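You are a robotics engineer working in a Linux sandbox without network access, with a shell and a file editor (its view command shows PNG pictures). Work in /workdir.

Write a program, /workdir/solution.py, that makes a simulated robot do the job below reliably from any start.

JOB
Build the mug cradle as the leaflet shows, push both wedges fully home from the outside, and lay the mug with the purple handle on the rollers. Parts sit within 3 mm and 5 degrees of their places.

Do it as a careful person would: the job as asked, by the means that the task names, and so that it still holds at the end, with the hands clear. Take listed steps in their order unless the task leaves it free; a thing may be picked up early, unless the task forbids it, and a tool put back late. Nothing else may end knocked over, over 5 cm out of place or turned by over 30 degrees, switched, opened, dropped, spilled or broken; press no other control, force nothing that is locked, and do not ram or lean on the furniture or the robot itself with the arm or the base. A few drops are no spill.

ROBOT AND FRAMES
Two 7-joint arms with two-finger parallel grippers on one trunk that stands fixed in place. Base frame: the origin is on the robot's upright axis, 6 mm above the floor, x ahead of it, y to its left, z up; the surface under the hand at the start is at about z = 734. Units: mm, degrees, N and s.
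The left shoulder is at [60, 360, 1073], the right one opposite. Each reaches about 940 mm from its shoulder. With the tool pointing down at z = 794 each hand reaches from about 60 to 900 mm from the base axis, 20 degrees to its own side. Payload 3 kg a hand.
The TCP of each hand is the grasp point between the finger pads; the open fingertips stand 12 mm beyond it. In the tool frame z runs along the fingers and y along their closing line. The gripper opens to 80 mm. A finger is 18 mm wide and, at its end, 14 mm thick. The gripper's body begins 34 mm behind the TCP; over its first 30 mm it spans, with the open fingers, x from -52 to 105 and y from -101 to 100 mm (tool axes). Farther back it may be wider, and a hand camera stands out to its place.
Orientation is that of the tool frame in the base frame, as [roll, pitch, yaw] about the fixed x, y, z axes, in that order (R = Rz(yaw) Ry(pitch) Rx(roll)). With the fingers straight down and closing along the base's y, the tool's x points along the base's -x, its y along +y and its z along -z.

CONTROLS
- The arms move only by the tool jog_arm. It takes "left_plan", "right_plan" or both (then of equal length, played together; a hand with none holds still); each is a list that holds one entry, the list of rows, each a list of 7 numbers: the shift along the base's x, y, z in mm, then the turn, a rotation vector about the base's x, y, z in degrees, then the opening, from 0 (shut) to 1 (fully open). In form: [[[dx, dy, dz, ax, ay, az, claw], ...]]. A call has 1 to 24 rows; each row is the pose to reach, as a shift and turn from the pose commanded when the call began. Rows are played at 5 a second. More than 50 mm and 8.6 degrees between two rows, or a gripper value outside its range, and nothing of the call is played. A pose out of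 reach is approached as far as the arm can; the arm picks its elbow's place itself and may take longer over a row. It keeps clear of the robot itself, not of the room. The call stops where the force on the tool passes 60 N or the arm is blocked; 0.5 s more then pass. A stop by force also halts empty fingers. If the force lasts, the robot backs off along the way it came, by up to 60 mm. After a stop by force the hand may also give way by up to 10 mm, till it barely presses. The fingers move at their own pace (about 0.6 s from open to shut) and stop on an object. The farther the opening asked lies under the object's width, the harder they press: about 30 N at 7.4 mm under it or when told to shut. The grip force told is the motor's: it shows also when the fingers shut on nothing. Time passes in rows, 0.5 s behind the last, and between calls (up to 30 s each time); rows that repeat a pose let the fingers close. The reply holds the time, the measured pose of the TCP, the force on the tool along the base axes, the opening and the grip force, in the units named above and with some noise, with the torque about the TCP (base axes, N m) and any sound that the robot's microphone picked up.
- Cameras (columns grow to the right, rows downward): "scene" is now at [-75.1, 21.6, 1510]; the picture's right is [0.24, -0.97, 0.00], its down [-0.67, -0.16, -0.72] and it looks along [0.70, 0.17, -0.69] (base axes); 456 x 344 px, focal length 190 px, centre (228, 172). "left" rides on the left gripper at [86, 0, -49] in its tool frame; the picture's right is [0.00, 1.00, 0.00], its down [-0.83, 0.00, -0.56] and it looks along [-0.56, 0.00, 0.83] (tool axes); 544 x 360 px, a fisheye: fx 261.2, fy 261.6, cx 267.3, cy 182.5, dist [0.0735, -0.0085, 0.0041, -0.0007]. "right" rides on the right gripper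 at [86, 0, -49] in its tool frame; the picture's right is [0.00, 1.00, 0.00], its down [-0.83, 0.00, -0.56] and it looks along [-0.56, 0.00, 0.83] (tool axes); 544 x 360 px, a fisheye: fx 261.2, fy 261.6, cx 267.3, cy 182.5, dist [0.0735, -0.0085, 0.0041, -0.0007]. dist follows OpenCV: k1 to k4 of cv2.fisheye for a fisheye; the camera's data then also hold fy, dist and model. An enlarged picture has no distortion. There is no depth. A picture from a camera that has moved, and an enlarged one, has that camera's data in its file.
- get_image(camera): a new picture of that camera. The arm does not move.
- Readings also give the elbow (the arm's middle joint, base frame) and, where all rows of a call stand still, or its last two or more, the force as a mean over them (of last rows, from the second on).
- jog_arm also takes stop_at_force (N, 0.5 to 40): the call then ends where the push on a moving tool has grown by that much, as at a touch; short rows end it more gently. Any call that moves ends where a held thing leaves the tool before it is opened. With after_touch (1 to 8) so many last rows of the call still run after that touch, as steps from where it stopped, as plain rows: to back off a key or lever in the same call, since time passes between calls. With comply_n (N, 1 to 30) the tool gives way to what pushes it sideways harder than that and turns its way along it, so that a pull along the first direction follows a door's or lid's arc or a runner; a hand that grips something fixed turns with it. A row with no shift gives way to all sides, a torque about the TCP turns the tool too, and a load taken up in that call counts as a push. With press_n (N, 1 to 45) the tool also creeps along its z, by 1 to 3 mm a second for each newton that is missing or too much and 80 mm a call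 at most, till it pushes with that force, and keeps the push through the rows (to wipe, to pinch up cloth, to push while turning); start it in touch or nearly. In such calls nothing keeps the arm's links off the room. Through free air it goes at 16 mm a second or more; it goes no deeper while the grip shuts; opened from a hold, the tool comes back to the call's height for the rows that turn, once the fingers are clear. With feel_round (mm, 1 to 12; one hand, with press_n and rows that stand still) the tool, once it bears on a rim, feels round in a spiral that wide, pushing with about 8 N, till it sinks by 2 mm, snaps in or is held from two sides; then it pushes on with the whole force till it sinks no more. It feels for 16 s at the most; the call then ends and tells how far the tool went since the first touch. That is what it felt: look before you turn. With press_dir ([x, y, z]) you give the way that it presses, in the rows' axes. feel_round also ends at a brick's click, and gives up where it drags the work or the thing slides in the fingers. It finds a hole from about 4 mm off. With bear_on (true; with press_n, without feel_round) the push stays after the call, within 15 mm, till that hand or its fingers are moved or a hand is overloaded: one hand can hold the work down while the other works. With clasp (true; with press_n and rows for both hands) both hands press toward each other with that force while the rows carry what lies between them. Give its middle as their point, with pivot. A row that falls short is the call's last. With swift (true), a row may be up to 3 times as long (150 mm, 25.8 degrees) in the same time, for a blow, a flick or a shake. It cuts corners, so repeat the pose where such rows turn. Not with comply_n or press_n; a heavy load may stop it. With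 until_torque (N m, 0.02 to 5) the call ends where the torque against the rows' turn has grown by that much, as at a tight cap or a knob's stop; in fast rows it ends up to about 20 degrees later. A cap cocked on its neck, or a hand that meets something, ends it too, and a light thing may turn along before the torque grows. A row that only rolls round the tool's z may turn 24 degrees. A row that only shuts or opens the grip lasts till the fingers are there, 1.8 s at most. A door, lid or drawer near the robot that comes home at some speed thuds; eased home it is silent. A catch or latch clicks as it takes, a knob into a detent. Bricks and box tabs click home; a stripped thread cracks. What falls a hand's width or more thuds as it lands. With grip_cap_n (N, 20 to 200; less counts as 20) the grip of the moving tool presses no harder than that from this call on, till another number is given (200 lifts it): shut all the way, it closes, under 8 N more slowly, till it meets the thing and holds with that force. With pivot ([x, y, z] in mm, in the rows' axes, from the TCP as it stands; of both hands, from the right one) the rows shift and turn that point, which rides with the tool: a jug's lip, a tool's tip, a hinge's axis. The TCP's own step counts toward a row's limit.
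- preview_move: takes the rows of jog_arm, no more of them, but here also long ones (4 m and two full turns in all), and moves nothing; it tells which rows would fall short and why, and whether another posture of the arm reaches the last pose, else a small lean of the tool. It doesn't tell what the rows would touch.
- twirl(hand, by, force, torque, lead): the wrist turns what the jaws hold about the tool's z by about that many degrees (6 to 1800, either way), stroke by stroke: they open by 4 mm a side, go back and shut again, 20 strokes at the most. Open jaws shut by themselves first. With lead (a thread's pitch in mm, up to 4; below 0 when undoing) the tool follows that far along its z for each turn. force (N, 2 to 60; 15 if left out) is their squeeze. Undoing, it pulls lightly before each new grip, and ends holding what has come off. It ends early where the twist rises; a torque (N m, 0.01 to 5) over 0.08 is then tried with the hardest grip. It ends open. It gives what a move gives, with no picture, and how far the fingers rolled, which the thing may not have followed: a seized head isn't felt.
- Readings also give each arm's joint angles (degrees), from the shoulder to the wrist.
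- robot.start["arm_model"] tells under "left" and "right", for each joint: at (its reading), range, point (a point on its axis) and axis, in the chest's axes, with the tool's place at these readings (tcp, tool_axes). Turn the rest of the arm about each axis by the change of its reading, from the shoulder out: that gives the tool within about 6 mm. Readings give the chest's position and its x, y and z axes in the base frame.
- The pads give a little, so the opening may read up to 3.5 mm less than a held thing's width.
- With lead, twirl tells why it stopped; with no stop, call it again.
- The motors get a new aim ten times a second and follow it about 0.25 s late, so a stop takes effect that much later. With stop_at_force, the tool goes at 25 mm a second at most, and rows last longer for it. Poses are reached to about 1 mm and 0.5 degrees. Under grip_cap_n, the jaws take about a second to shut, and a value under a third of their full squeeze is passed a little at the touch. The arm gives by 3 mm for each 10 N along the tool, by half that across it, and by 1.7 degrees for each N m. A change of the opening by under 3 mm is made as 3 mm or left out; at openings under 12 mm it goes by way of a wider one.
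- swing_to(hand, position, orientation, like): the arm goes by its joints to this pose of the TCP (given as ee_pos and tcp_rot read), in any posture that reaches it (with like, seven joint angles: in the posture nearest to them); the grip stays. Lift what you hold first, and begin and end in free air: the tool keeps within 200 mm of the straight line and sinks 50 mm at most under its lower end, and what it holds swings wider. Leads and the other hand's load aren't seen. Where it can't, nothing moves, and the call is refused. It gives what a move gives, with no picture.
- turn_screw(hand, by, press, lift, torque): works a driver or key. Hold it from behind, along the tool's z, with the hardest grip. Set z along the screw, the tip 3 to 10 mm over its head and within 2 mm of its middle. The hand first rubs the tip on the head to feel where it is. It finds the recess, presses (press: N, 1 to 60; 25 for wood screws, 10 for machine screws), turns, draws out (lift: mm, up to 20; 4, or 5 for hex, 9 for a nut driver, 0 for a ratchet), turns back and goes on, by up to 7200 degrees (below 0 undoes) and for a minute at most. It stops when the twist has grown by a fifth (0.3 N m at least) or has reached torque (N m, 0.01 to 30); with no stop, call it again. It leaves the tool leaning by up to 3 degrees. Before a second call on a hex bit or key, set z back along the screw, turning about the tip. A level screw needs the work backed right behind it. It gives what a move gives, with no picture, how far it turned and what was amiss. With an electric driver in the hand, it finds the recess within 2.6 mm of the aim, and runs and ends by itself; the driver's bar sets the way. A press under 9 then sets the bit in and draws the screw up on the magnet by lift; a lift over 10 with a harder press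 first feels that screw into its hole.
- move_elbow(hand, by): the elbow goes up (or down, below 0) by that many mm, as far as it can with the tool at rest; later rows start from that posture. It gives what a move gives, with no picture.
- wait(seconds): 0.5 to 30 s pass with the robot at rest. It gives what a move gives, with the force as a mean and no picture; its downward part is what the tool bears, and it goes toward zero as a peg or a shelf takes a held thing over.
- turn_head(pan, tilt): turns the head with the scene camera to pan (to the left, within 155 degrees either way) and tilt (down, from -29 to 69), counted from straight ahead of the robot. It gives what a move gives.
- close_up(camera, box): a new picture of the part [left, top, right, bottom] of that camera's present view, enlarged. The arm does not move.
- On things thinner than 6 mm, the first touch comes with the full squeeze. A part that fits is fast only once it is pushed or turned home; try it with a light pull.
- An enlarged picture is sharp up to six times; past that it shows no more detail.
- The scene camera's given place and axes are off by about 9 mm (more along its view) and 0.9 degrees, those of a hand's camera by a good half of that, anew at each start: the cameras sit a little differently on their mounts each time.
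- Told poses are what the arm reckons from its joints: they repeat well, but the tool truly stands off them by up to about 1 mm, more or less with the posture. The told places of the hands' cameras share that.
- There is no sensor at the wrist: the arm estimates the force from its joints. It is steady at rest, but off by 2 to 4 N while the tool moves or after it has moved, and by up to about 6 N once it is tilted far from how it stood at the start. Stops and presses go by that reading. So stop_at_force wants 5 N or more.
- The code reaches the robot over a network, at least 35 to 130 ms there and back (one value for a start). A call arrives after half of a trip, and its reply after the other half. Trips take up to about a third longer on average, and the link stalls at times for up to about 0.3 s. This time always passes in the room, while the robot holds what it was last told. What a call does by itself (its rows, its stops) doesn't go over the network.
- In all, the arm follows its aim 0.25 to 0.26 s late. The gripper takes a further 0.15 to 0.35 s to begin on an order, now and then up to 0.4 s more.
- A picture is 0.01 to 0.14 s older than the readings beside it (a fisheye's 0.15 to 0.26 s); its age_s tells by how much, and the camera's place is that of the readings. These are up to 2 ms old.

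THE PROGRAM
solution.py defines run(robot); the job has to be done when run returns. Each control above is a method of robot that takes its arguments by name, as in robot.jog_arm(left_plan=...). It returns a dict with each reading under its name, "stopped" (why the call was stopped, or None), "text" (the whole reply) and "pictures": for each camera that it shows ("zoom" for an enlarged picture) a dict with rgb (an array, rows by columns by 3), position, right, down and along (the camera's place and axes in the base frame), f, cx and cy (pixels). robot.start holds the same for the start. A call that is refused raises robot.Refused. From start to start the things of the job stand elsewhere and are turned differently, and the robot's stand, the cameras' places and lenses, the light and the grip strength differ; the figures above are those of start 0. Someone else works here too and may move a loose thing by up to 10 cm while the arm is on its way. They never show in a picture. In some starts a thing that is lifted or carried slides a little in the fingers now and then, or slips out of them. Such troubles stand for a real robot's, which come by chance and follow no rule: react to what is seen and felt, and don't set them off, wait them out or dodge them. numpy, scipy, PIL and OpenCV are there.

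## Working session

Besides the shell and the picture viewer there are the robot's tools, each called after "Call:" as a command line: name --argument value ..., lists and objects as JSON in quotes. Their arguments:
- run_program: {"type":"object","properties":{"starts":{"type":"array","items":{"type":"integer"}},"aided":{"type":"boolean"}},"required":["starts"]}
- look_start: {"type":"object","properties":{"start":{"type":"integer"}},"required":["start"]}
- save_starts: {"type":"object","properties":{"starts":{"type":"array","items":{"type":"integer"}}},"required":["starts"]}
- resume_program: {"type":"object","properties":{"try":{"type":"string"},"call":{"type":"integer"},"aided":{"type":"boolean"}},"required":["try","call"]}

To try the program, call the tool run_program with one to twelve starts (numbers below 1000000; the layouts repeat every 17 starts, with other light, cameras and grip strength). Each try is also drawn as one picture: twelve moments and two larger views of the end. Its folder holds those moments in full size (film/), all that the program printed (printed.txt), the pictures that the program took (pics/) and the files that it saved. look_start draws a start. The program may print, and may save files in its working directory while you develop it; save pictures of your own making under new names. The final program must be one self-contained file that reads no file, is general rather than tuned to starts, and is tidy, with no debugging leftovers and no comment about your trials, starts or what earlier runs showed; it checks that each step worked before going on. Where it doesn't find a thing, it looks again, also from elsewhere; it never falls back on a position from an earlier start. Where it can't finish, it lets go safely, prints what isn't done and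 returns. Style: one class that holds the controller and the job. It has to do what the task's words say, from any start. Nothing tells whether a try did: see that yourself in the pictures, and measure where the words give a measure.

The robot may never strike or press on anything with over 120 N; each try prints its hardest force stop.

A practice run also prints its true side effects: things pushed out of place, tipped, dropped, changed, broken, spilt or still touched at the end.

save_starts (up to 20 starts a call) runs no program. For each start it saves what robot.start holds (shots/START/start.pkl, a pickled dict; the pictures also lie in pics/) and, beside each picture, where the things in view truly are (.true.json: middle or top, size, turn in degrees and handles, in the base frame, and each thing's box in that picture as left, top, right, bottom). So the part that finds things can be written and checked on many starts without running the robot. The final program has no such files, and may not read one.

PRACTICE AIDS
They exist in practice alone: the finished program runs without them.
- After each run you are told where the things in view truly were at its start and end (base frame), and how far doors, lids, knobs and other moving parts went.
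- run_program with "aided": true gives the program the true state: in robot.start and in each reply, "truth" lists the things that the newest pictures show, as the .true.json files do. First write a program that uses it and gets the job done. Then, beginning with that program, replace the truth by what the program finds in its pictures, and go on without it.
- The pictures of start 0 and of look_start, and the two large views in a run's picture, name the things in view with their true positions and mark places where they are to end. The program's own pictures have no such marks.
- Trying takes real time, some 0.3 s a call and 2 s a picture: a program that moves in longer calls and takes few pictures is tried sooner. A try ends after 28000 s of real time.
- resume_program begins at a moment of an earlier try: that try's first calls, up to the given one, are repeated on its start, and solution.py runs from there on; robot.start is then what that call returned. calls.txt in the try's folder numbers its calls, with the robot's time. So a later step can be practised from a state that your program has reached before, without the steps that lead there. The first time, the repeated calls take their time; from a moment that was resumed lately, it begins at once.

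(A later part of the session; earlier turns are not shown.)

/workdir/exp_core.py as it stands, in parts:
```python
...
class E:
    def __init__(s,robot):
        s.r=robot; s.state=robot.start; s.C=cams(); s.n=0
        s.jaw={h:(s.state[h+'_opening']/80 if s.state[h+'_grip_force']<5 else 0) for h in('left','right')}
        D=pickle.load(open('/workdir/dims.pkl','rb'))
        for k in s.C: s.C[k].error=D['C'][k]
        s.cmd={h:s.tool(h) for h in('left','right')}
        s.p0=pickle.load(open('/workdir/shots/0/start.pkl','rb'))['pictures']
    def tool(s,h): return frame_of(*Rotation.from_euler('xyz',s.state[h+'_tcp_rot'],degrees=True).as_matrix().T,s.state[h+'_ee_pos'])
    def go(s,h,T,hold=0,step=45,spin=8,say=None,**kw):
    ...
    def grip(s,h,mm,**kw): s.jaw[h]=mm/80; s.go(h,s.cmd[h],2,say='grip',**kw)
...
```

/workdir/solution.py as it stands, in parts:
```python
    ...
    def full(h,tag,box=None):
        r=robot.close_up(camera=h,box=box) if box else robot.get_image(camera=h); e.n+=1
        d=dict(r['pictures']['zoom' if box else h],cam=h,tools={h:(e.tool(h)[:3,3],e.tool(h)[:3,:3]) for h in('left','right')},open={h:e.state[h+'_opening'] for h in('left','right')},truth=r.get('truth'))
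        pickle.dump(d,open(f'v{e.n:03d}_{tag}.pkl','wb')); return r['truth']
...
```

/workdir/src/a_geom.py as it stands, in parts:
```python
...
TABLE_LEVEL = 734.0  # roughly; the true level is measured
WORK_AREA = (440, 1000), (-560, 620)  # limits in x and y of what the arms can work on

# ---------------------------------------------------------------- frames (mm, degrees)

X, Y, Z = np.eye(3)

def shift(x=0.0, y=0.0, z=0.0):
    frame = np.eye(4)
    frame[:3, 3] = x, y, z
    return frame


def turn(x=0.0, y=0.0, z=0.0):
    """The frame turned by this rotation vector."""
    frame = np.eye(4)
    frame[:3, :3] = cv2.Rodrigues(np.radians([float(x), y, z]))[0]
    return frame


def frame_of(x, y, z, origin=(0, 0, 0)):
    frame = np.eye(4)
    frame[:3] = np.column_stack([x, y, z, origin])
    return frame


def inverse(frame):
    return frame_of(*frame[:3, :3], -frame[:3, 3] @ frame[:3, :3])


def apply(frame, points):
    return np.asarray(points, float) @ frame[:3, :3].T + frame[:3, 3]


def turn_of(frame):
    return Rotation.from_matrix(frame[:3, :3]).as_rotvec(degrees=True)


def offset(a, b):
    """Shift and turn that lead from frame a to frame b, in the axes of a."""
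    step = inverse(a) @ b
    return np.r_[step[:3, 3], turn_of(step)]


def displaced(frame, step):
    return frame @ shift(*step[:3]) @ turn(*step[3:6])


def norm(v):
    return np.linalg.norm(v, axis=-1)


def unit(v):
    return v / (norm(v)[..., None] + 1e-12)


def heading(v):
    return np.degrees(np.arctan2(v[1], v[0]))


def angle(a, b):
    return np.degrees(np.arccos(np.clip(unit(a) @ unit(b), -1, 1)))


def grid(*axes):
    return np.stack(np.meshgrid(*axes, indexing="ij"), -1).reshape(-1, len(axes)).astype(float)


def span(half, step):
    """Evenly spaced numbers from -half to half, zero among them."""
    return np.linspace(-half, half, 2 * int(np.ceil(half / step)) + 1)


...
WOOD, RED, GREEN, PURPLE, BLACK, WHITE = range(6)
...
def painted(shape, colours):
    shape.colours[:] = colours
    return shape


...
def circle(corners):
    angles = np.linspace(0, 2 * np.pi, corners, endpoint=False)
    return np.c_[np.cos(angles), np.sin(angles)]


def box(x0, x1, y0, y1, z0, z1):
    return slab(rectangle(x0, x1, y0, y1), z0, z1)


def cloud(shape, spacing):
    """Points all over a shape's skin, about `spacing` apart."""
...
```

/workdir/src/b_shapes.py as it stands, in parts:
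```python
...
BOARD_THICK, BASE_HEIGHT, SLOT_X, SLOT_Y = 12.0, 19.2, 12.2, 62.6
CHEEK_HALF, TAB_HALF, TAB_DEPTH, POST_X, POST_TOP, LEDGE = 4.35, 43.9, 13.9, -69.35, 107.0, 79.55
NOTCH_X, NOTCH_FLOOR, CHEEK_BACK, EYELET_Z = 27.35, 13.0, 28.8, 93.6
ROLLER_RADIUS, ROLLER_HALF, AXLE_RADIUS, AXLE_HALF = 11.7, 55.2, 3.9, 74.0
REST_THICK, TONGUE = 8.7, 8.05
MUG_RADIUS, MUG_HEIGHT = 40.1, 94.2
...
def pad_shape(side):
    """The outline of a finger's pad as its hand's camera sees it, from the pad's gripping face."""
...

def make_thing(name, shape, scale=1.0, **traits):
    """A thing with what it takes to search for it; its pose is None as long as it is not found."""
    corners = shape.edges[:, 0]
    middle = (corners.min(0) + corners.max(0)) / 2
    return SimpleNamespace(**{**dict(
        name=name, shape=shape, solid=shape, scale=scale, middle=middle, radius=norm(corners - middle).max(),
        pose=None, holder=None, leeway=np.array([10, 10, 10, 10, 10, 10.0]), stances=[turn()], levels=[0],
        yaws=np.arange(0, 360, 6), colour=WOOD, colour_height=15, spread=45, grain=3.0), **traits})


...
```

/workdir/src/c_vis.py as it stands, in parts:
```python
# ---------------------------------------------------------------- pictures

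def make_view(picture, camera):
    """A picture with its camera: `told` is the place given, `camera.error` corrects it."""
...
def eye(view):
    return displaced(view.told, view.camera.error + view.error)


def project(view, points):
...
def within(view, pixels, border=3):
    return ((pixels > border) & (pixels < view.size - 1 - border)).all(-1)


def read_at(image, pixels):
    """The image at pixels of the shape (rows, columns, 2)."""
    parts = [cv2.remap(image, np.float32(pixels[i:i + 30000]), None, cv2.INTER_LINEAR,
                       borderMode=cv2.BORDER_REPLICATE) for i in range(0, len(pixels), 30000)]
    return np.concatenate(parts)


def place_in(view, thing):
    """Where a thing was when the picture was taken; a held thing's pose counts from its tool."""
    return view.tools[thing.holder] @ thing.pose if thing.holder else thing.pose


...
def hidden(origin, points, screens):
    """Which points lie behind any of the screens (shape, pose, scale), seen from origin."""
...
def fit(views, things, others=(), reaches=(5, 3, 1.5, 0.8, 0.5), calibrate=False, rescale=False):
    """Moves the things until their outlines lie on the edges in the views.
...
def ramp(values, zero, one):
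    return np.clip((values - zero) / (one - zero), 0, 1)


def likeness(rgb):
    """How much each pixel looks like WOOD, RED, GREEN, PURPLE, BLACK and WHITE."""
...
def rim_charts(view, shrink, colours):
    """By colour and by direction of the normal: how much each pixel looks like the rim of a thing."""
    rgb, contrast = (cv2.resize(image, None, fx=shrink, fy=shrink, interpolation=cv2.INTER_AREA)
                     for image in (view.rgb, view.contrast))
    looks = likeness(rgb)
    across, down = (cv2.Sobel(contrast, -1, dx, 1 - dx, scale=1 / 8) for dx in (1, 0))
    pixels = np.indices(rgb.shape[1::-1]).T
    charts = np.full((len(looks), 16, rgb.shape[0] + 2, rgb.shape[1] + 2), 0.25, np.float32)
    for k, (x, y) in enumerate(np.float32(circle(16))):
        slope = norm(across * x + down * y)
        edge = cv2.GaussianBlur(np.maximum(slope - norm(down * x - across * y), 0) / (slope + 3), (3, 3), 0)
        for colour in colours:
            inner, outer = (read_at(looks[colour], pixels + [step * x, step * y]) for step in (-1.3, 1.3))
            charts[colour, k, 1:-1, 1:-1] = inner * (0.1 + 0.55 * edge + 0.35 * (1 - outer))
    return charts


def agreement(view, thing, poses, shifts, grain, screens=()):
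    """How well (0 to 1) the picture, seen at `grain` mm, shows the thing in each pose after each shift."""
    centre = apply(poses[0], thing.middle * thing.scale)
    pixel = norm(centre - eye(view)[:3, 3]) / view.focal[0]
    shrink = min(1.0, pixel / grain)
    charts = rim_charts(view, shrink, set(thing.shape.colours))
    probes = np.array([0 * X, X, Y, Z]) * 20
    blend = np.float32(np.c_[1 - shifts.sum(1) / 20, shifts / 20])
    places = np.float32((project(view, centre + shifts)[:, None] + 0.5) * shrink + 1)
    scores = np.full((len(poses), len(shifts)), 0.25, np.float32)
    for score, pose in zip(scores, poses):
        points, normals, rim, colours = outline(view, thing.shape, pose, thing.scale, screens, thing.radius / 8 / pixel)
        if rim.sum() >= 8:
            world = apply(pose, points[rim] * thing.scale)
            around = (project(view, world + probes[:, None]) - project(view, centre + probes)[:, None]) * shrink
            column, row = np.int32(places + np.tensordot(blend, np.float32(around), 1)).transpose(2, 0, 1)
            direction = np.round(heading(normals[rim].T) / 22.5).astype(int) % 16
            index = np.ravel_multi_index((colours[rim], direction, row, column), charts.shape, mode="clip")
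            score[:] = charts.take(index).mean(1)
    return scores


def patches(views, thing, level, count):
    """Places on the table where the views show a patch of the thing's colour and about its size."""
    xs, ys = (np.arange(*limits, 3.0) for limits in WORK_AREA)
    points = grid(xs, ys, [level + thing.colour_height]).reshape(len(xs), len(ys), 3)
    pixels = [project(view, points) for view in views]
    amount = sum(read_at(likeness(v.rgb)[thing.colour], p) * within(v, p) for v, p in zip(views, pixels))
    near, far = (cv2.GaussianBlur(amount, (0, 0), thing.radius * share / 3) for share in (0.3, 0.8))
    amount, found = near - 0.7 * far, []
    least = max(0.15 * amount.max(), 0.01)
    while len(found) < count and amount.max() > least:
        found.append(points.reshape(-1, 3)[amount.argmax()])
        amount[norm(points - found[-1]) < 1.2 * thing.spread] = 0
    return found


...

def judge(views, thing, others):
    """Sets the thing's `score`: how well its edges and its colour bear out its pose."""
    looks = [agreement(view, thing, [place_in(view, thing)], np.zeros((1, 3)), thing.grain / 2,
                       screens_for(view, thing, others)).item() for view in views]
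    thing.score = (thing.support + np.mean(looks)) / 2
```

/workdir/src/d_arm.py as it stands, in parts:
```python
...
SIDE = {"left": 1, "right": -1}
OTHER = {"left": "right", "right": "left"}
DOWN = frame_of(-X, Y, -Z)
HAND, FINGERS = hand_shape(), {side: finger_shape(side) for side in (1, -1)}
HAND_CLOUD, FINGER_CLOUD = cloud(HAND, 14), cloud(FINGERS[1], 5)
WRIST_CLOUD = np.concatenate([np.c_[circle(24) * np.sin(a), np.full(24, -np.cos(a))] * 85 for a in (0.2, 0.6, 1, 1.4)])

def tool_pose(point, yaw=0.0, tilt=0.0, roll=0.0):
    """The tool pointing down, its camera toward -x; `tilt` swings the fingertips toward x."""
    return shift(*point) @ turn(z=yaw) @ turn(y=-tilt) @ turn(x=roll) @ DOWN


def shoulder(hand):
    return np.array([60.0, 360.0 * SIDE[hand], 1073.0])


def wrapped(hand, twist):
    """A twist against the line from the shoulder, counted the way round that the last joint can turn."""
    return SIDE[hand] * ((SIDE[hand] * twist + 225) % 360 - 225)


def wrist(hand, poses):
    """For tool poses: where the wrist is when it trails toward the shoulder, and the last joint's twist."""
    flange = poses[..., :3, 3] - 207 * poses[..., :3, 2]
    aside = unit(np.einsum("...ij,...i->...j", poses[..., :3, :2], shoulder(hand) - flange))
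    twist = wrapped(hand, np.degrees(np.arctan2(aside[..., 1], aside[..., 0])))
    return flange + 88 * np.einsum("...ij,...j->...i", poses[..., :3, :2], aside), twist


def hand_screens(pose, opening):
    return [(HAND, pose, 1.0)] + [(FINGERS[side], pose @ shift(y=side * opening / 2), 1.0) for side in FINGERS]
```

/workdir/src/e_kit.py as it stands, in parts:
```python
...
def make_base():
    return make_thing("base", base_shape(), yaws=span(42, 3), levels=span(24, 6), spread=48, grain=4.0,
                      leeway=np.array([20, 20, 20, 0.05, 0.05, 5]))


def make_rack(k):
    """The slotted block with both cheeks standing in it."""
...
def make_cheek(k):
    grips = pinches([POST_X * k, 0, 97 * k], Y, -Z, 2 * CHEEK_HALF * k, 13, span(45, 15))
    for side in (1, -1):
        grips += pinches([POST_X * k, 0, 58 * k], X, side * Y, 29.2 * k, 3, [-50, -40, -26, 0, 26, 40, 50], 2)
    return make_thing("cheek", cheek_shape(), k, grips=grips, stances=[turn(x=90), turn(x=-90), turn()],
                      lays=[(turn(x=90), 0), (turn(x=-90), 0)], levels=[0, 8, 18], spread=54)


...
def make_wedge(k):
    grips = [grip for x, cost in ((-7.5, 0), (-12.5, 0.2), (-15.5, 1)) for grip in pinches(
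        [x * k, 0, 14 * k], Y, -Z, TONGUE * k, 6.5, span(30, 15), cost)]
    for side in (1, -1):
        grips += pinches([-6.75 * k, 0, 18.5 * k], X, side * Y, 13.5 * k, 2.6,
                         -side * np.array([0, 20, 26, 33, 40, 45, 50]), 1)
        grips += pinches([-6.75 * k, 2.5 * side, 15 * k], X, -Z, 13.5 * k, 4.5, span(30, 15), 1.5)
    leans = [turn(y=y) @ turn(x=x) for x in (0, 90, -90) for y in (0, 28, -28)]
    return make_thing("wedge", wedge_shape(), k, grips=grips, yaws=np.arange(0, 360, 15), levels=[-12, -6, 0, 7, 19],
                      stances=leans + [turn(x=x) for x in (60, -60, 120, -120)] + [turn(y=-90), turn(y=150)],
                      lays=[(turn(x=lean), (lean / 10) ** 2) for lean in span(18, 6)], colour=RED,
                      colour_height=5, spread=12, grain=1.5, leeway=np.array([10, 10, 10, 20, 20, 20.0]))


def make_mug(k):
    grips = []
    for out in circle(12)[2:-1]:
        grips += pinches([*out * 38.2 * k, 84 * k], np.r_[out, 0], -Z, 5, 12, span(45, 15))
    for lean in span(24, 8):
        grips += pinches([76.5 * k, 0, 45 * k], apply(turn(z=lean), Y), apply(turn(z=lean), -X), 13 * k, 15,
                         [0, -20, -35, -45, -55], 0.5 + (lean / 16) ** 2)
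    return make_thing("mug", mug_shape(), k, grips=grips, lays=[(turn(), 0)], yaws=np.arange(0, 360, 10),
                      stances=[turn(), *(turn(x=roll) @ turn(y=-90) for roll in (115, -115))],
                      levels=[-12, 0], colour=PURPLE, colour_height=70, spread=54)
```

View /tmp/m.png

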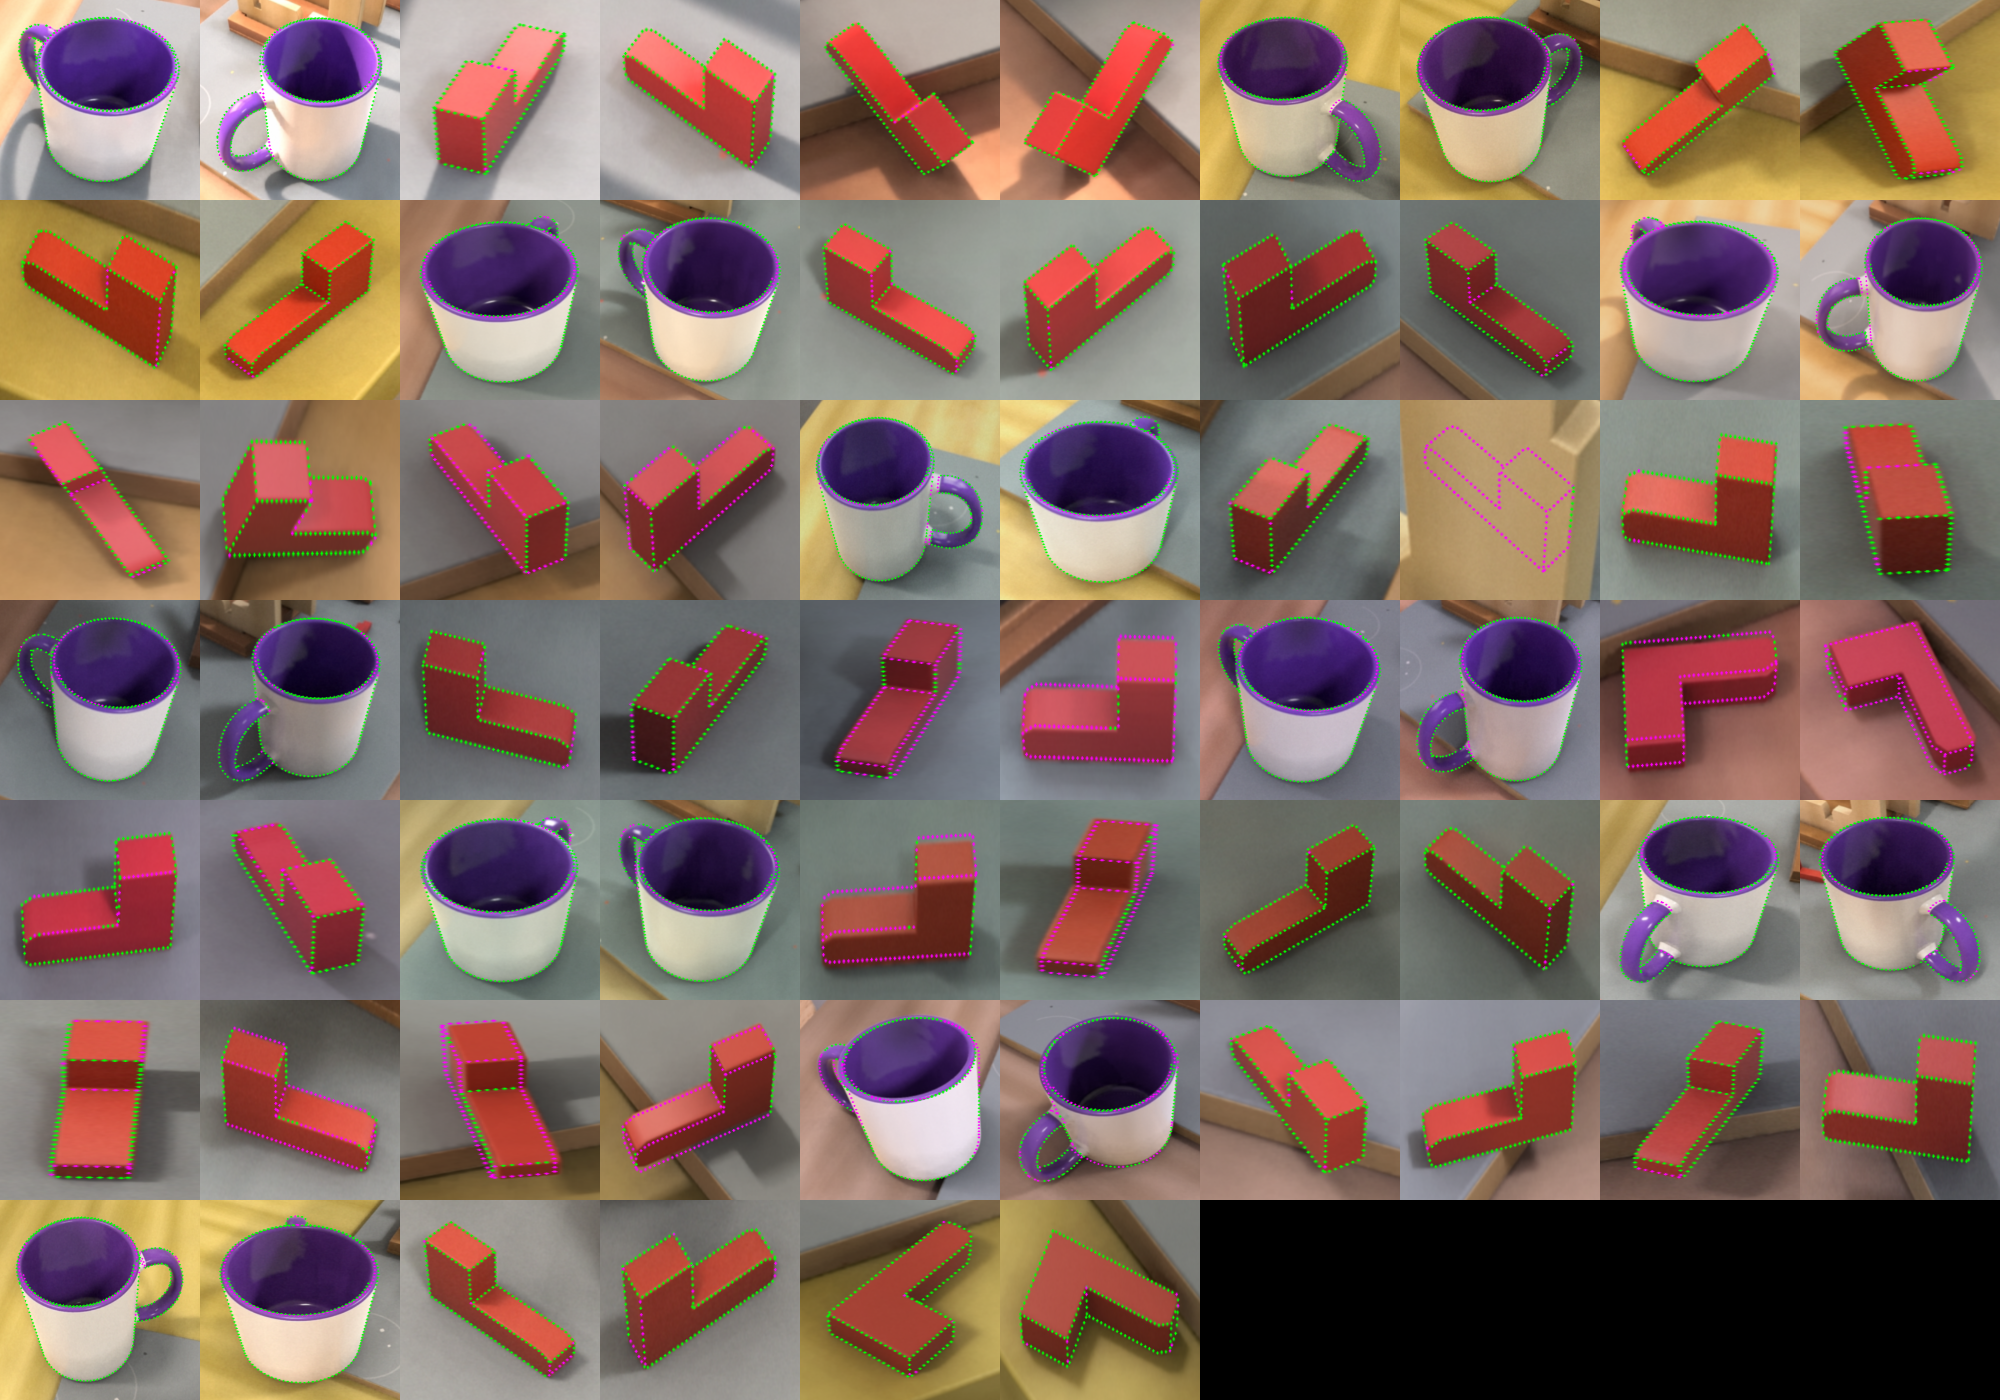

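```bash
cd /workdir && python3 - <<'EOF'
c=open('src/c_vis.py').read()
i=c.index('def patches'); j=c.index('def judge')
c=c[:i]+'''def patches(views, thing, ground, others, count):
    """Places where the views show a patch of the thing's colour and about its size, apart from the others."""
    xs, ys = (np.arange(*limits, 4.0) for limits in WORK_AREA)
    points = grid(xs, ys, [thing.colour_height])
    points[:, 2] += height_at(ground.fine, points)
    amount, weight = np.zeros(len(points)), np.full(len(points), 0.3)
    for view in views:
        pixels = project(view, points)
        seen = within(view, pixels) & ~hidden(eye(view)[:3, 3], points, view.screens)
        looks = likeness(view.rgb)[thing.colour]
        for other in others:
            if thing.colour in other.shape.colours:
                rim = cv2.convexHull(np.int32(project(view, world_cloud(other, place_in(view, other)))))
                cv2.polylines(cv2.fillConvexPoly(looks, rim, 0), [rim], True, 0, 4)
        amount += read_at(looks, pixels[:, None])[:, 0] * seen
        weight += seen
    chart = (amount / weight).reshape(len(xs), len(ys))
    near, far = (cv2.GaussianBlur(chart, (0, 0), thing.radius * share / 4).ravel() for share in (0.25, 0.8))
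    amount, found = near - 0.7 * far, []
    least = max(0.25 * amount.max(), 0.01)
    while len(found) < count and amount.max() > least:
        found.append(points[amount.argmax()])
        amount[norm(points[:, :2] - found[-1][:2]) < thing.spread + 12] = 0
    return found


def guesses(views, thing, spot, levels, count):
    """Copies of the thing in its likeliest poses round a spot, resting on any of the levels."""
    reach = span(thing.spread, thing.grain)
    poses = [shift(*spot[:2], levels[0]) @ turn(z=yaw) @ rest
             for rest in (resting(thing, stance) for stance in thing.stances) for yaw in thing.yaws]
    return likeliest(views, thing, poses, grid(reach, reach, np.subtract(levels, levels[0])), count)


def likeliest(views, thing, poses, shifts, count):
    scores = np.mean([agreement(view, thing, poses, shifts, thing.grain) for view in views], 0)
    return [copy_of(thing, pose=shift(*shifts[scores[i].argmax()]) @ poses[i], score=scores[i].max())
            for i in np.argsort(-scores.max(1))[:count]]


'''+c[j:]
c=c.replace('''            column, row = np.int32(places + np.tensordot(blend, np.float32(around), 1)).transpose(2, 0, 1)
            direction = np.round(heading(normals[rim].T) / 22.5).astype(int) % 16
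            index = np.ravel_multi_index((colours[rim], direction, row, column), charts.shape, mode="clip")
            score[:] = charts.take(index).mean(1)
''','''            column, row = np.int32(np.clip(np.float32(around.T) @ blend + places, 0, last))
            chart = colours[rim] * 16 + np.int32(np.round(heading(normals[rim].T) / 22.5)) % 16
            score[:] = charts.take((np.int32(chart[:, None]) * height + row) * width + column).mean(0)
''')
c=c.replace('''    blend = np.float32(np.c_[1 - shifts.sum(1) / 20, shifts / 20])
    places = np.float32((project(view, centre + shifts)[:, None] + 0.5) * shrink + 1)
''','''    blend = np.float32([1 - shifts.sum(1) / 20, *shifts.T / 20])
    places = np.float32((project(view, centre + shifts).T[:, None] + 0.5) * shrink + 1).copy()
    height, width = charts.shape[2:]
    last = np.float32([width - 1, height - 1])[:, None, None]
''')
c=c.replace("    pixels = np.indices(rgb.shape[1::-1]).T\n","    pixels = np.indices(rgb.shape[1::-1], np.float32).T.copy()\n")
c=c.replace("read_at(looks[colour], pixels + [step * x, step * y])","read_at(looks[colour], pixels + np.array([x, y]) * step)")
open('src/c_vis.py','w').write(c)

b=open('src/b_shapes.py').read()
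b=b[:b.index('def make_thing')]+'''def make_thing(name, shape, scale=1.0, solid=None, **traits):
    """A thing with what it takes to search for it; its pose is None as long as it is not found.
    `shape` is what the cameras look for, `solid` what the hands keep clear of."""
    corners = shape.edges[:, 0]
    middle = (corners.min(0) + corners.max(0)) / 2
    radius = norm(corners - middle).max()
    return copy_of(SimpleNamespace(
        name=name, shape=shape, solid=solid or shape, cloud=cloud(solid or shape, radius / 9), scale=scale,
        middle=middle, radius=radius, pose=None, holder=None, seat=None, leeway=np.full(6, 10.0), heavy=False,
        stances=[turn()], yaws=np.arange(0, 360, 6), colour=WOOD, colour_height=15, spread=45, grain=3.0,
        least_score=0.6), **traits)


def copy_of(thing, **changes):
    return SimpleNamespace(**{**vars(thing), **changes})


def world_cloud(thing, pose):
    return apply(pose, thing.cloud * thing.scale)


def centre(thing, pose):
    return apply(pose, thing.middle * thing.scale)


def resting(thing, stance):
    """The pose in which the thing, turned into a stance, rests with its middle over the origin."""
    x, y, _ = centre(thing, stance)
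    return shift(-x, -y, -apply(stance, thing.solid.edges[:, 0] * thing.scale)[:, 2].min()) @ stance


'''
open('src/b_shapes.py','w').write(b)
c=open('src/c_vis.py').read()
c=c.replace("    centre = apply(poses[0], thing.middle * thing.scale)\n    pixel = norm(centre -","    middle = centre(thing, poses[0])\n    pixel = norm(middle -").replace("centre + shifts","middle + shifts").replace("centre + probes","middle + probes")
open('src/c_vis.py','w').write(c)
k=open('src/e_kit.py').read()
import re
k=re.sub(r' levels=(\[[^\]]*\]|span\([^)]*\)),','',k)
k=k.replace("colour_height=70, spread=54)","colour_height=70, spread=54, heavy=True)").replace("grain=1.5, leeway","grain=1.5, least_score=0.73,\n                      leeway")
open('src/e_kit.py','w').write(k)
EOF
cat >> src/d_arm.py <<'EOF'
def strain(hand, poses):
    """How awkward tool poses are for an arm; infinite where it cannot take them."""
    place, twist = wrist(hand, poses)
    arm, twist = place - shoulder(hand), SIDE[hand] * twist
    lean = np.degrees(np.arccos(np.clip(-poses[..., 2, 2], -1, 1)))
    forearm = 12 + 2.75 * np.sqrt(np.maximum(719 - norm(arm), 0))
    bend = np.degrees(np.arccos((unit(arm) * poses[..., :3, 2]).sum(-1).clip(-1, 1))) - forearm
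    able = (norm(arm) < 709) & (lean < 62) & (bend > -15) & (twist > 0.6 * lean - 190) & (twist < 105 - 0.2 * lean)
    return np.where(able, (lean / 45) ** 2 + ((twist + 40) / 130) ** 2 + ramp(norm(arm), 690, 709), np.inf)


def route(hand, begin, end, pace):
    """Poses up to `pace` mm apart that lead straight to `end`, turning the way round that the wrist can."""
    def terms(pose):
        swing = unit(np.cross(-Z, pose[:3, 2])) * angle(-Z, pose[:3, 2])
        bearing = heading(pose[:3, 3] - shoulder(hand))
        return np.r_[pose[:3, 3], swing, bearing + wrapped(hand, heading(-(turn(*-swing) @ pose)[:3, 0]) - bearing)]
    way = terms(end) - terms(begin)
    count = int(max(norm(way[:3]) / pace, (norm(way[3:6]) + abs(way[6])) / 8)) + 1
    return [shift(*t[:3]) @ turn(*t[3:6]) @ turn(z=t[6]) @ DOWN
            for t in np.linspace(terms(begin), terms(end), count + 1)[1:]]


def arm_gap(hand, poses, other_poses):
    """The least room between a hand with its forearm and the other hand with its, over all these poses."""
    def balls(arm, tools):
        tools = np.array(tools)
        joint = wrist(arm, tools)[0]
        back = unit(shoulder(arm) + 250 * Z - joint)
        middles = [tools[:, :3] @ [*ball[:3], 1] for ball in HAND_BALLS] + [joint + back * d for d in (0, 110, 220)]
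        return np.concatenate(middles), np.repeat([ball[3] for ball in HAND_BALLS] + [105, 105, 85], len(tools))
    (first, first_radii), (second, second_radii) = balls(hand, poses), balls(OTHER[hand], other_poses)
    return (norm(first[:, None] - second) - first_radii[:, None] - second_radii).min()


def ground_of(things, table):
    """Height charts of the things on the table: `fine` with 2 mm of room round them, `wide` with 10 mm."""
    chart = np.full((640, 1000), table, np.float32)
    faces = [face for t in things
             for face in apply(t.pose, t.solid.triangles[t.solid.facing @ t.pose[2, :3] > 0.1] * t.scale)]
    for face in sorted(faces, key=lambda corners: corners[:, 2].max()):
        corners = np.int32((face[:, 1::-1] - CHART_CORNER[::-1]) / CHART_CELL * 16)
        cv2.fillConvexPoly(chart, corners, max(table, float(face[:, 2].max())), shift=4)
    return SimpleNamespace(fine=cv2.dilate(chart, cv2.getStructuringElement(cv2.MORPH_CROSS, (3, 3))),
                           wide=cv2.dilate(chart, cv2.getStructuringElement(cv2.MORPH_ELLIPSE, (13, 13))))


def height_at(chart, points):
    cells = np.int32((points[:, :2] - CHART_CORNER) / CHART_CELL + 0.5)
    return chart.take(np.ravel_multi_index(cells.T, chart.shape, mode="clip"))


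def above(chart, points):
    return (points[:, 2] - height_at(chart, points)).min()


def headroom(ground, hand, pose, opening):
    """How far a hand may sink from a pose before it comes too near to anything."""
    finger = FINGER_CLOUD + [0, opening / 2, 0]
    return min(above(ground.fine, apply(pose, np.concatenate([finger, finger * [1, -1, 1]]))) - 0.4,
               above(ground.wide, np.concatenate([apply(pose, HAND_CLOUD), WRIST_CLOUD + wrist(hand, pose)[0]])) - 3.5)


EOF
python3 - <<'EOF'
d=open('/workdir/src/d_arm.py').read()
d=d.replace('''

def tool_pose''','''HAND_BALLS = [(0, 70, -70, 52), (0, -70, -70, 52), (0, 0, -70, 60), (0, 35, -10, 32), (0, -35, -10, 32),
              (88, 0, -68, 36), (0, 0, -140, 60), (0, 0, -215, 65), (0, 0, -270, 55)]  # x, y, z, radius
CHART_CORNER, CHART_CELL = np.array([240.0, -750.0]), 1.5


def tool_pose''',1)
open('/workdir/src/d_arm.py','w').write(d)
EOF
cat >> src/e_kit.py <<'EOF'
def tipping(part, pose, goal):
    """The poses in which a heavy part tips over on the spot, just clear of what it stood on,
    until the side is up that is up in the goal."""
    up = pose[:3, :3] @ goal[2, :3]
    if not part.heavy or angle(up, Z) < 30:
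        return []
    spot = shift(*centre(part, pose)[:2], world_cloud(part, pose)[:, 2].min() + 2.5)
    return [spot @ resting(part, turn(*unit(np.cross(up, Z)) * share * angle(up, Z)) @ pose)
            for share in np.linspace(0, 1, 19)]


EOF
cat > src/f_ctl.py <<'EOF'
# ---------------------------------------------------------------- the controller and the job

class Setback(Exception):
    """A step did not work out."""


class CradleBuilder:
    def __init__(self, robot):
        self.robot, self.state = robot, robot.start
        self.aim = {hand: self.tool(hand) for hand in SIDE}
        self.jaws = dict.fromkeys(SIDE, 80.0)
        self.cameras = {}
        for hand in SIDE:
            camera = SimpleNamespace(name=hand, error=np.zeros(6), leeway=np.array([5, 5, 6, 0.6, 0.6, 0.6]),
                                     shake=np.array([0.4, 0.4, 0.4, 0.04, 0.04, 0.04]))
            camera.whole_view = make_view(robot.start["pictures"][hand], camera)
            camera.mount = inverse(self.tool(hand)) @ camera.whole_view.told
            self.cameras[hand] = camera
        self.level = TABLE_LEVEL + BOARD_THICK
        self.base = self.board = None
        self.things, self.seats, self.overviews = [], [], []

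    # ------------------------------------------------------------ moving

    def tool(self, hand):
        axes = Rotation.from_euler("xyz", self.state[hand + "_tcp_rot"], degrees=True).as_matrix()
        return frame_of(*axes.T, self.state[hand + "_ee_pos"])

    def known(self):
        return [thing for thing in self.things if thing.pose is not None]

    def ground(self, without=None):
        return ground_of([t for t in self.known() if t is not without and not t.holder], self.level - BOARD_THICK)

    def play(self, hand, poses, **options):
        """Sends a hand through the poses in one call; tells whether it arrived."""
        begin = self.aim[hand]
        rows = [np.r_[pose[:3, 3] - begin[:3, 3], turn_of(pose @ inverse(begin)), self.jaws[hand] / 80].tolist()
                for pose in poses]
        self.state = self.robot.jog_arm(**{hand + "_plan": [rows]}, **options)
        miss = offset(poses[-1], self.tool(hand))
        arrived = not self.state["stopped"] and norm(miss[:3]) < 3 and norm(miss[3:]) < 1.5
        self.aim[hand] = displaced(poses[-1], miss * (0.3 if arrived else 1))
        return arrived

    def move(self, hand, end, pace=45, **options):
        for _ in range(4):
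            poses = route(hand, self.aim[hand], end, pace)
            if len(poses) < 24:
                return self.play(hand, [*poses, end], **options)
            if not self.play(hand, poses[:20], **options) and self.state["stopped"]:
                break
        return False

    def set_jaws(self, hand, opening):
        self.jaws[hand] = opening
        self.play(hand, [self.aim[hand]] * 3)

    def travel(self, hand, end, make_room=True):
        """Takes a hand, with what it holds, up, over everything and down to a pose."""
        ground, path = self.ground(), [self.aim[hand], *route(hand, self.aim[hand], end, 12)]
        loads = [world_cloud(thing, thing.pose) for thing in self.things if thing.holder == hand]
        level = max(pose[2, 3] + 18 - min([headroom(ground, hand, pose, self.state[hand + "_opening"]),
                                           *(above(ground.wide, apply(pose, load)) for load in loads)])
                    for pose in path)
        up, over = (shift(z=max(0, level - pose[2, 3])) @ pose for pose in (self.aim[hand], end))
        if make_room and arm_gap(hand, [up, *route(hand, up, over, 25), end], [self.aim[OTHER[hand]]]) < 10:
            self.park(OTHER[hand])
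        arrived = True
        for stop in (up, over, end):
            if norm(offset(self.aim[hand], stop)) > 1.5:
                arrived = self.move(hand, stop, 35 if loads else 45)
                if self.state["stopped"]:
                    raise Setback(f"the {hand} hand was stopped on its way")
        return arrived

    def park(self, hand):
        self.travel(hand, tool_pose([400, 500 * SIDE[hand], self.level + 280], -30 * SIDE[hand]), make_room=False)

    # ------------------------------------------------------------ looking

    def picture(self, hand, box=None):
        reply = self.robot.close_up(camera=hand, box=box) if box else self.robot.get_image(camera=hand)
        view = make_view(reply["pictures"]["zoom" if box else hand], self.cameras[hand])
        view.tools = {arm: self.tool(arm) for arm in SIDE}
        view.screens = [s for arm in SIDE for s in hand_screens(view.tools[arm], self.state[arm + "_opening"])]
        return view

    def zoom(self, hand, point, radius):
        """An enlarged picture of what lies within `radius` of a point."""
        view = self.cameras[hand].whole_view
        view.told = self.tool(hand) @ self.cameras[hand].mount
        middle = np.clip(project(view, point), 20, view.size - 20)
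        half = radius * view.focal[0] / norm(point - view.told[:3, 3])
        return self.picture(hand, np.int32([*np.maximum(middle - half, 0), *np.minimum(middle + half, view.size)]).tolist())

    def face(self, hand, points, azimuth, elevation, distance, clear_of=None):
        """Brings a hand's camera to a free place near the one asked for, from which the points can be seen.
        The azimuth counts from the robot's front toward the hand's own side. The other hand makes room,
        unless `clear_of` lists poses that it is to take."""
        options = grid(azimuth + span(75, 15), [18, 26, 35, 45, 55, 65, 78], distance * np.array([0.8, 1, 1.2, 1.45, 1.75]))
        eyes = points.mean(0) + [d * apply(turn(z=-SIDE[hand] * a) @ turn(y=e), -X) for a, e, d in options]
        poses = np.array([tool_pose(place, -SIDE[hand] * a, 58 - e) @ shift(*-self.cameras[hand].mount[:3, 3])
                          for place, (a, e, _) in zip(eyes, options)])
        costs = np.abs(options - [azimuth, elevation, distance]) @ [1 / 25, 1 / 15, 1 / 70] + strain(hand, poses) / 4
        screens = [(t.shape, t.pose, t.scale) for t in self.known() if not t.holder]
        screens += hand_screens(clear_of[0], self.state[OTHER[hand] + "_opening"]) if clear_of else []
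        ground, best = self.ground(), (np.inf, None)
        for i in np.argsort(costs):
            if costs[i] >= best[0]:
                break
            if (poses[i][2, 3] > self.level + 150 and headroom(ground, hand, poses[i], 80) > 20
                    and (not clear_of or arm_gap(hand, [poses[i]], clear_of) > 20)):
                best = min(best, (costs[i] + 8 * hidden(eyes[i], points, screens).mean(), i))
        if best[1] is None:
            raise Setback(f"the {hand} hand has no place to look from")
        self.jaws[hand] = 80.0
        self.travel(hand, poses[best[1]], make_room=not clear_of)

    def look_round(self, spot, radius, elevation):
        """Two close views of a spot, by the nearer of the free hands."""
        hand = min((arm for arm in SIDE if all(thing.holder != arm for thing in self.things)),
                   key=lambda arm: norm(spot - shoulder(arm)))
        ahead, views = -SIDE[hand] * heading(spot - shoulder(hand)), []
        for azimuth in (ahead - 30, ahead + 40):
            self.face(hand, spot + np.c_[circle(8) * radius / 3, np.zeros(8)], azimuth, elevation, 270)
            views.append(self.zoom(hand, spot, radius))
        return views

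    def overlook(self, turn_number):
        """Whole pictures of the table from both hands; each turn looks from other places."""
        x, y, yaw = [(610, 230, 0), (660, 300, 55), (560, 190, -15)][turn_number % 3]
        for hand in sorted(SIDE, key=lambda arm: SIDE[arm] * self.aim[arm][1, 3]):
            if all(thing.holder != hand for thing in self.things):
                self.jaws[hand] = 80.0
                self.travel(hand, tool_pose([x, y * SIDE[hand], self.level + 320], -yaw * SIDE[hand], -4))
                self.overviews.append(self.picture(hand))

    def examine(self, thing, spot, elevation=52):
        """Searches for the thing round a spot from close by; tells whether it is there."""
        ground, others = self.ground(), self.known()
        views = self.look_round(spot, thing.radius + thing.spread + 8, elevation)
        around = height_at(ground.fine, spot + grid(*[span(thing.radius + thing.spread / 2, 3)] * 2, [0]))
        levels = [level for level, count in zip(*np.unique(np.round(around), return_counts=True))
                  if count > len(around) / 12]
        found = guesses(views, thing, spot, [*levels, *np.add(levels, 5)], 8)
        for guess in found:
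            fit(views, [guess], others, (2 * thing.grain, 3, 1.5, 0.8))
            judge(views, guess, others)
        twins = [centre(other, other.pose) for other in others if other.name == thing.name and not other.holder]
        found = [guess for guess in found if all(norm(centre(guess, guess.pose) - twin) > 8 for twin in twins)]
        if found:
            best = max(found, key=lambda guess: guess.score)
            fit(views, [best], others, (2 * thing.grain, 3, 1.5, 0.8, 0.5))
            judge(views, best, others)
            if best.score > thing.least_score:
                thing.pose = self.settled(thing, best.pose)
        return thing.pose is not None

    def settled(self, thing, pose):
        """The pose set down on the board or the table if it all but rests there; a roller's z is turned up."""
        if thing.name == "roller":
            pose = pose @ turn(x=heading([pose[2, 2], -pose[2, 1]]))
        gaps = self.level - np.array([0, BOARD_THICK]) + (resting(thing, pose) - pose)[2, 3]
        return shift(z=gaps[np.abs(gaps) < 2.5].sum()) @ pose

    def find(self, thing, near=None):
        """Looks for a thing: round `near` if that is given, then all over the table from changing places."""
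        thing.pose = None
        if near is not None and self.examine(thing, near):
            return
        for turn_number in range(3):
            if turn_number or not self.overviews:
                self.overlook(turn_number)
            for spot in patches(self.overviews, thing, self.ground(), self.known(), 2 + turn_number):
                if self.examine(thing, spot, (52, 72, 40)[turn_number]):
                    return
        raise Setback(f"the {thing.name} is nowhere to be seen")

    # ------------------------------------------------------------ taking stock

    def centre_camera(self, hand):
        """Measures where a hand's camera sits from the finger pads that it sees; returns views and pads."""
        views = [self.picture(hand, [left, 240, left + 120, 360]) for left in (70, 345)]
        pads = [make_thing("pad", pad_shape(side), pose=shift(y=side * self.state[hand + "_opening"] / 2),
                           holder=hand, leeway=np.array([0.05, 0.15, 0.05, 0.02, 0.02, 0.02])) for side in FINGERS]
        for view in views:
            view.screens = []
        tries = []
        for error in sorted(grid(*[span(5, 5)] * 3), key=norm):
            self.cameras[hand].error = np.r_[error, 0, 0, 0]
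            fitted = [copy_of(pad) for pad in pads]
            fit(views, fitted, reaches=(8, 5, 3, 1.5, 0.8, 0.4), calibrate=True)
            tries.append((min(pad.support for pad in fitted), self.cameras[hand].error))
            if tries[-1][0] > 0.8:
                break
        self.cameras[hand].error = max(tries, key=lambda entry: entry[0])[1]
        return views, pads

    def calibrate(self, hand, base):
        """Fits a hand's camera, the base and the kit's size to views of the base; returns all that went in."""
        pad_views, pads = self.centre_camera(hand)
        views, camera, tries = [], self.cameras[hand], []
        for place in ((-5, 65, 380), (80, 50, 310), (25, 38, 330)):
            self.face(hand, base.pose[None, :3, 3], *place)
            views.append(self.zoom(hand, base.pose[:3, 3], 150))
            if place[1] > 45:
                self.overviews.append(self.picture(hand))
        error = camera.error
        for guess in guesses(views, base, base.pose[:3, 3], self.level + span(24, 4), 4):
            camera.error = error
            fit(views + pad_views, [guess, *pads], reaches=(9, 7, 5, 3, 1.5, 0.8), calibrate=True, rescale=True)
            tries.append((guess, camera.error))
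        base, camera.error = max(tries, key=lambda entry: entry[0].support)
        return base, views + pad_views, pads

    def find_base(self):
        for turn_number in range(3):
            self.overlook(turn_number)
            views, base = self.overviews[-2:], make_base()
            found = [guess for spot in patches(views, base, self.ground(), [], 6)
                     for guess in guesses(views, base, spot, self.level + span(16, 8), 1)]
            if not found:
                continue
            base, left_views, left_pads = self.calibrate("left", max(found, key=lambda guess: guess.score))
            base, right_views, right_pads = self.calibrate("right", base)
            fit(left_views + right_views, [base, *left_pads, *right_pads], calibrate=True, rescale=True)
            if base.support > 0.65:
                return base
        raise Setback("the cradle's base is nowhere to be seen")

    def board_reach(self, outward, distances, places):
        """How far the board reaches from the base's middle: to where its grey gives way to the table's wood."""
        flat = distances[:, None, None] * outward + places[:, None] * np.abs(np.cross(outward, Z))
        points = apply(self.base.pose, flat - BASE_HEIGHT * self.base.scale * Z)
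        steps = []
        for view in self.overviews:
            pixels = project(view, points)
            warmth = np.log(read_at(view.rgb, pixels) + 4) @ [0.6, 0.4, -1]
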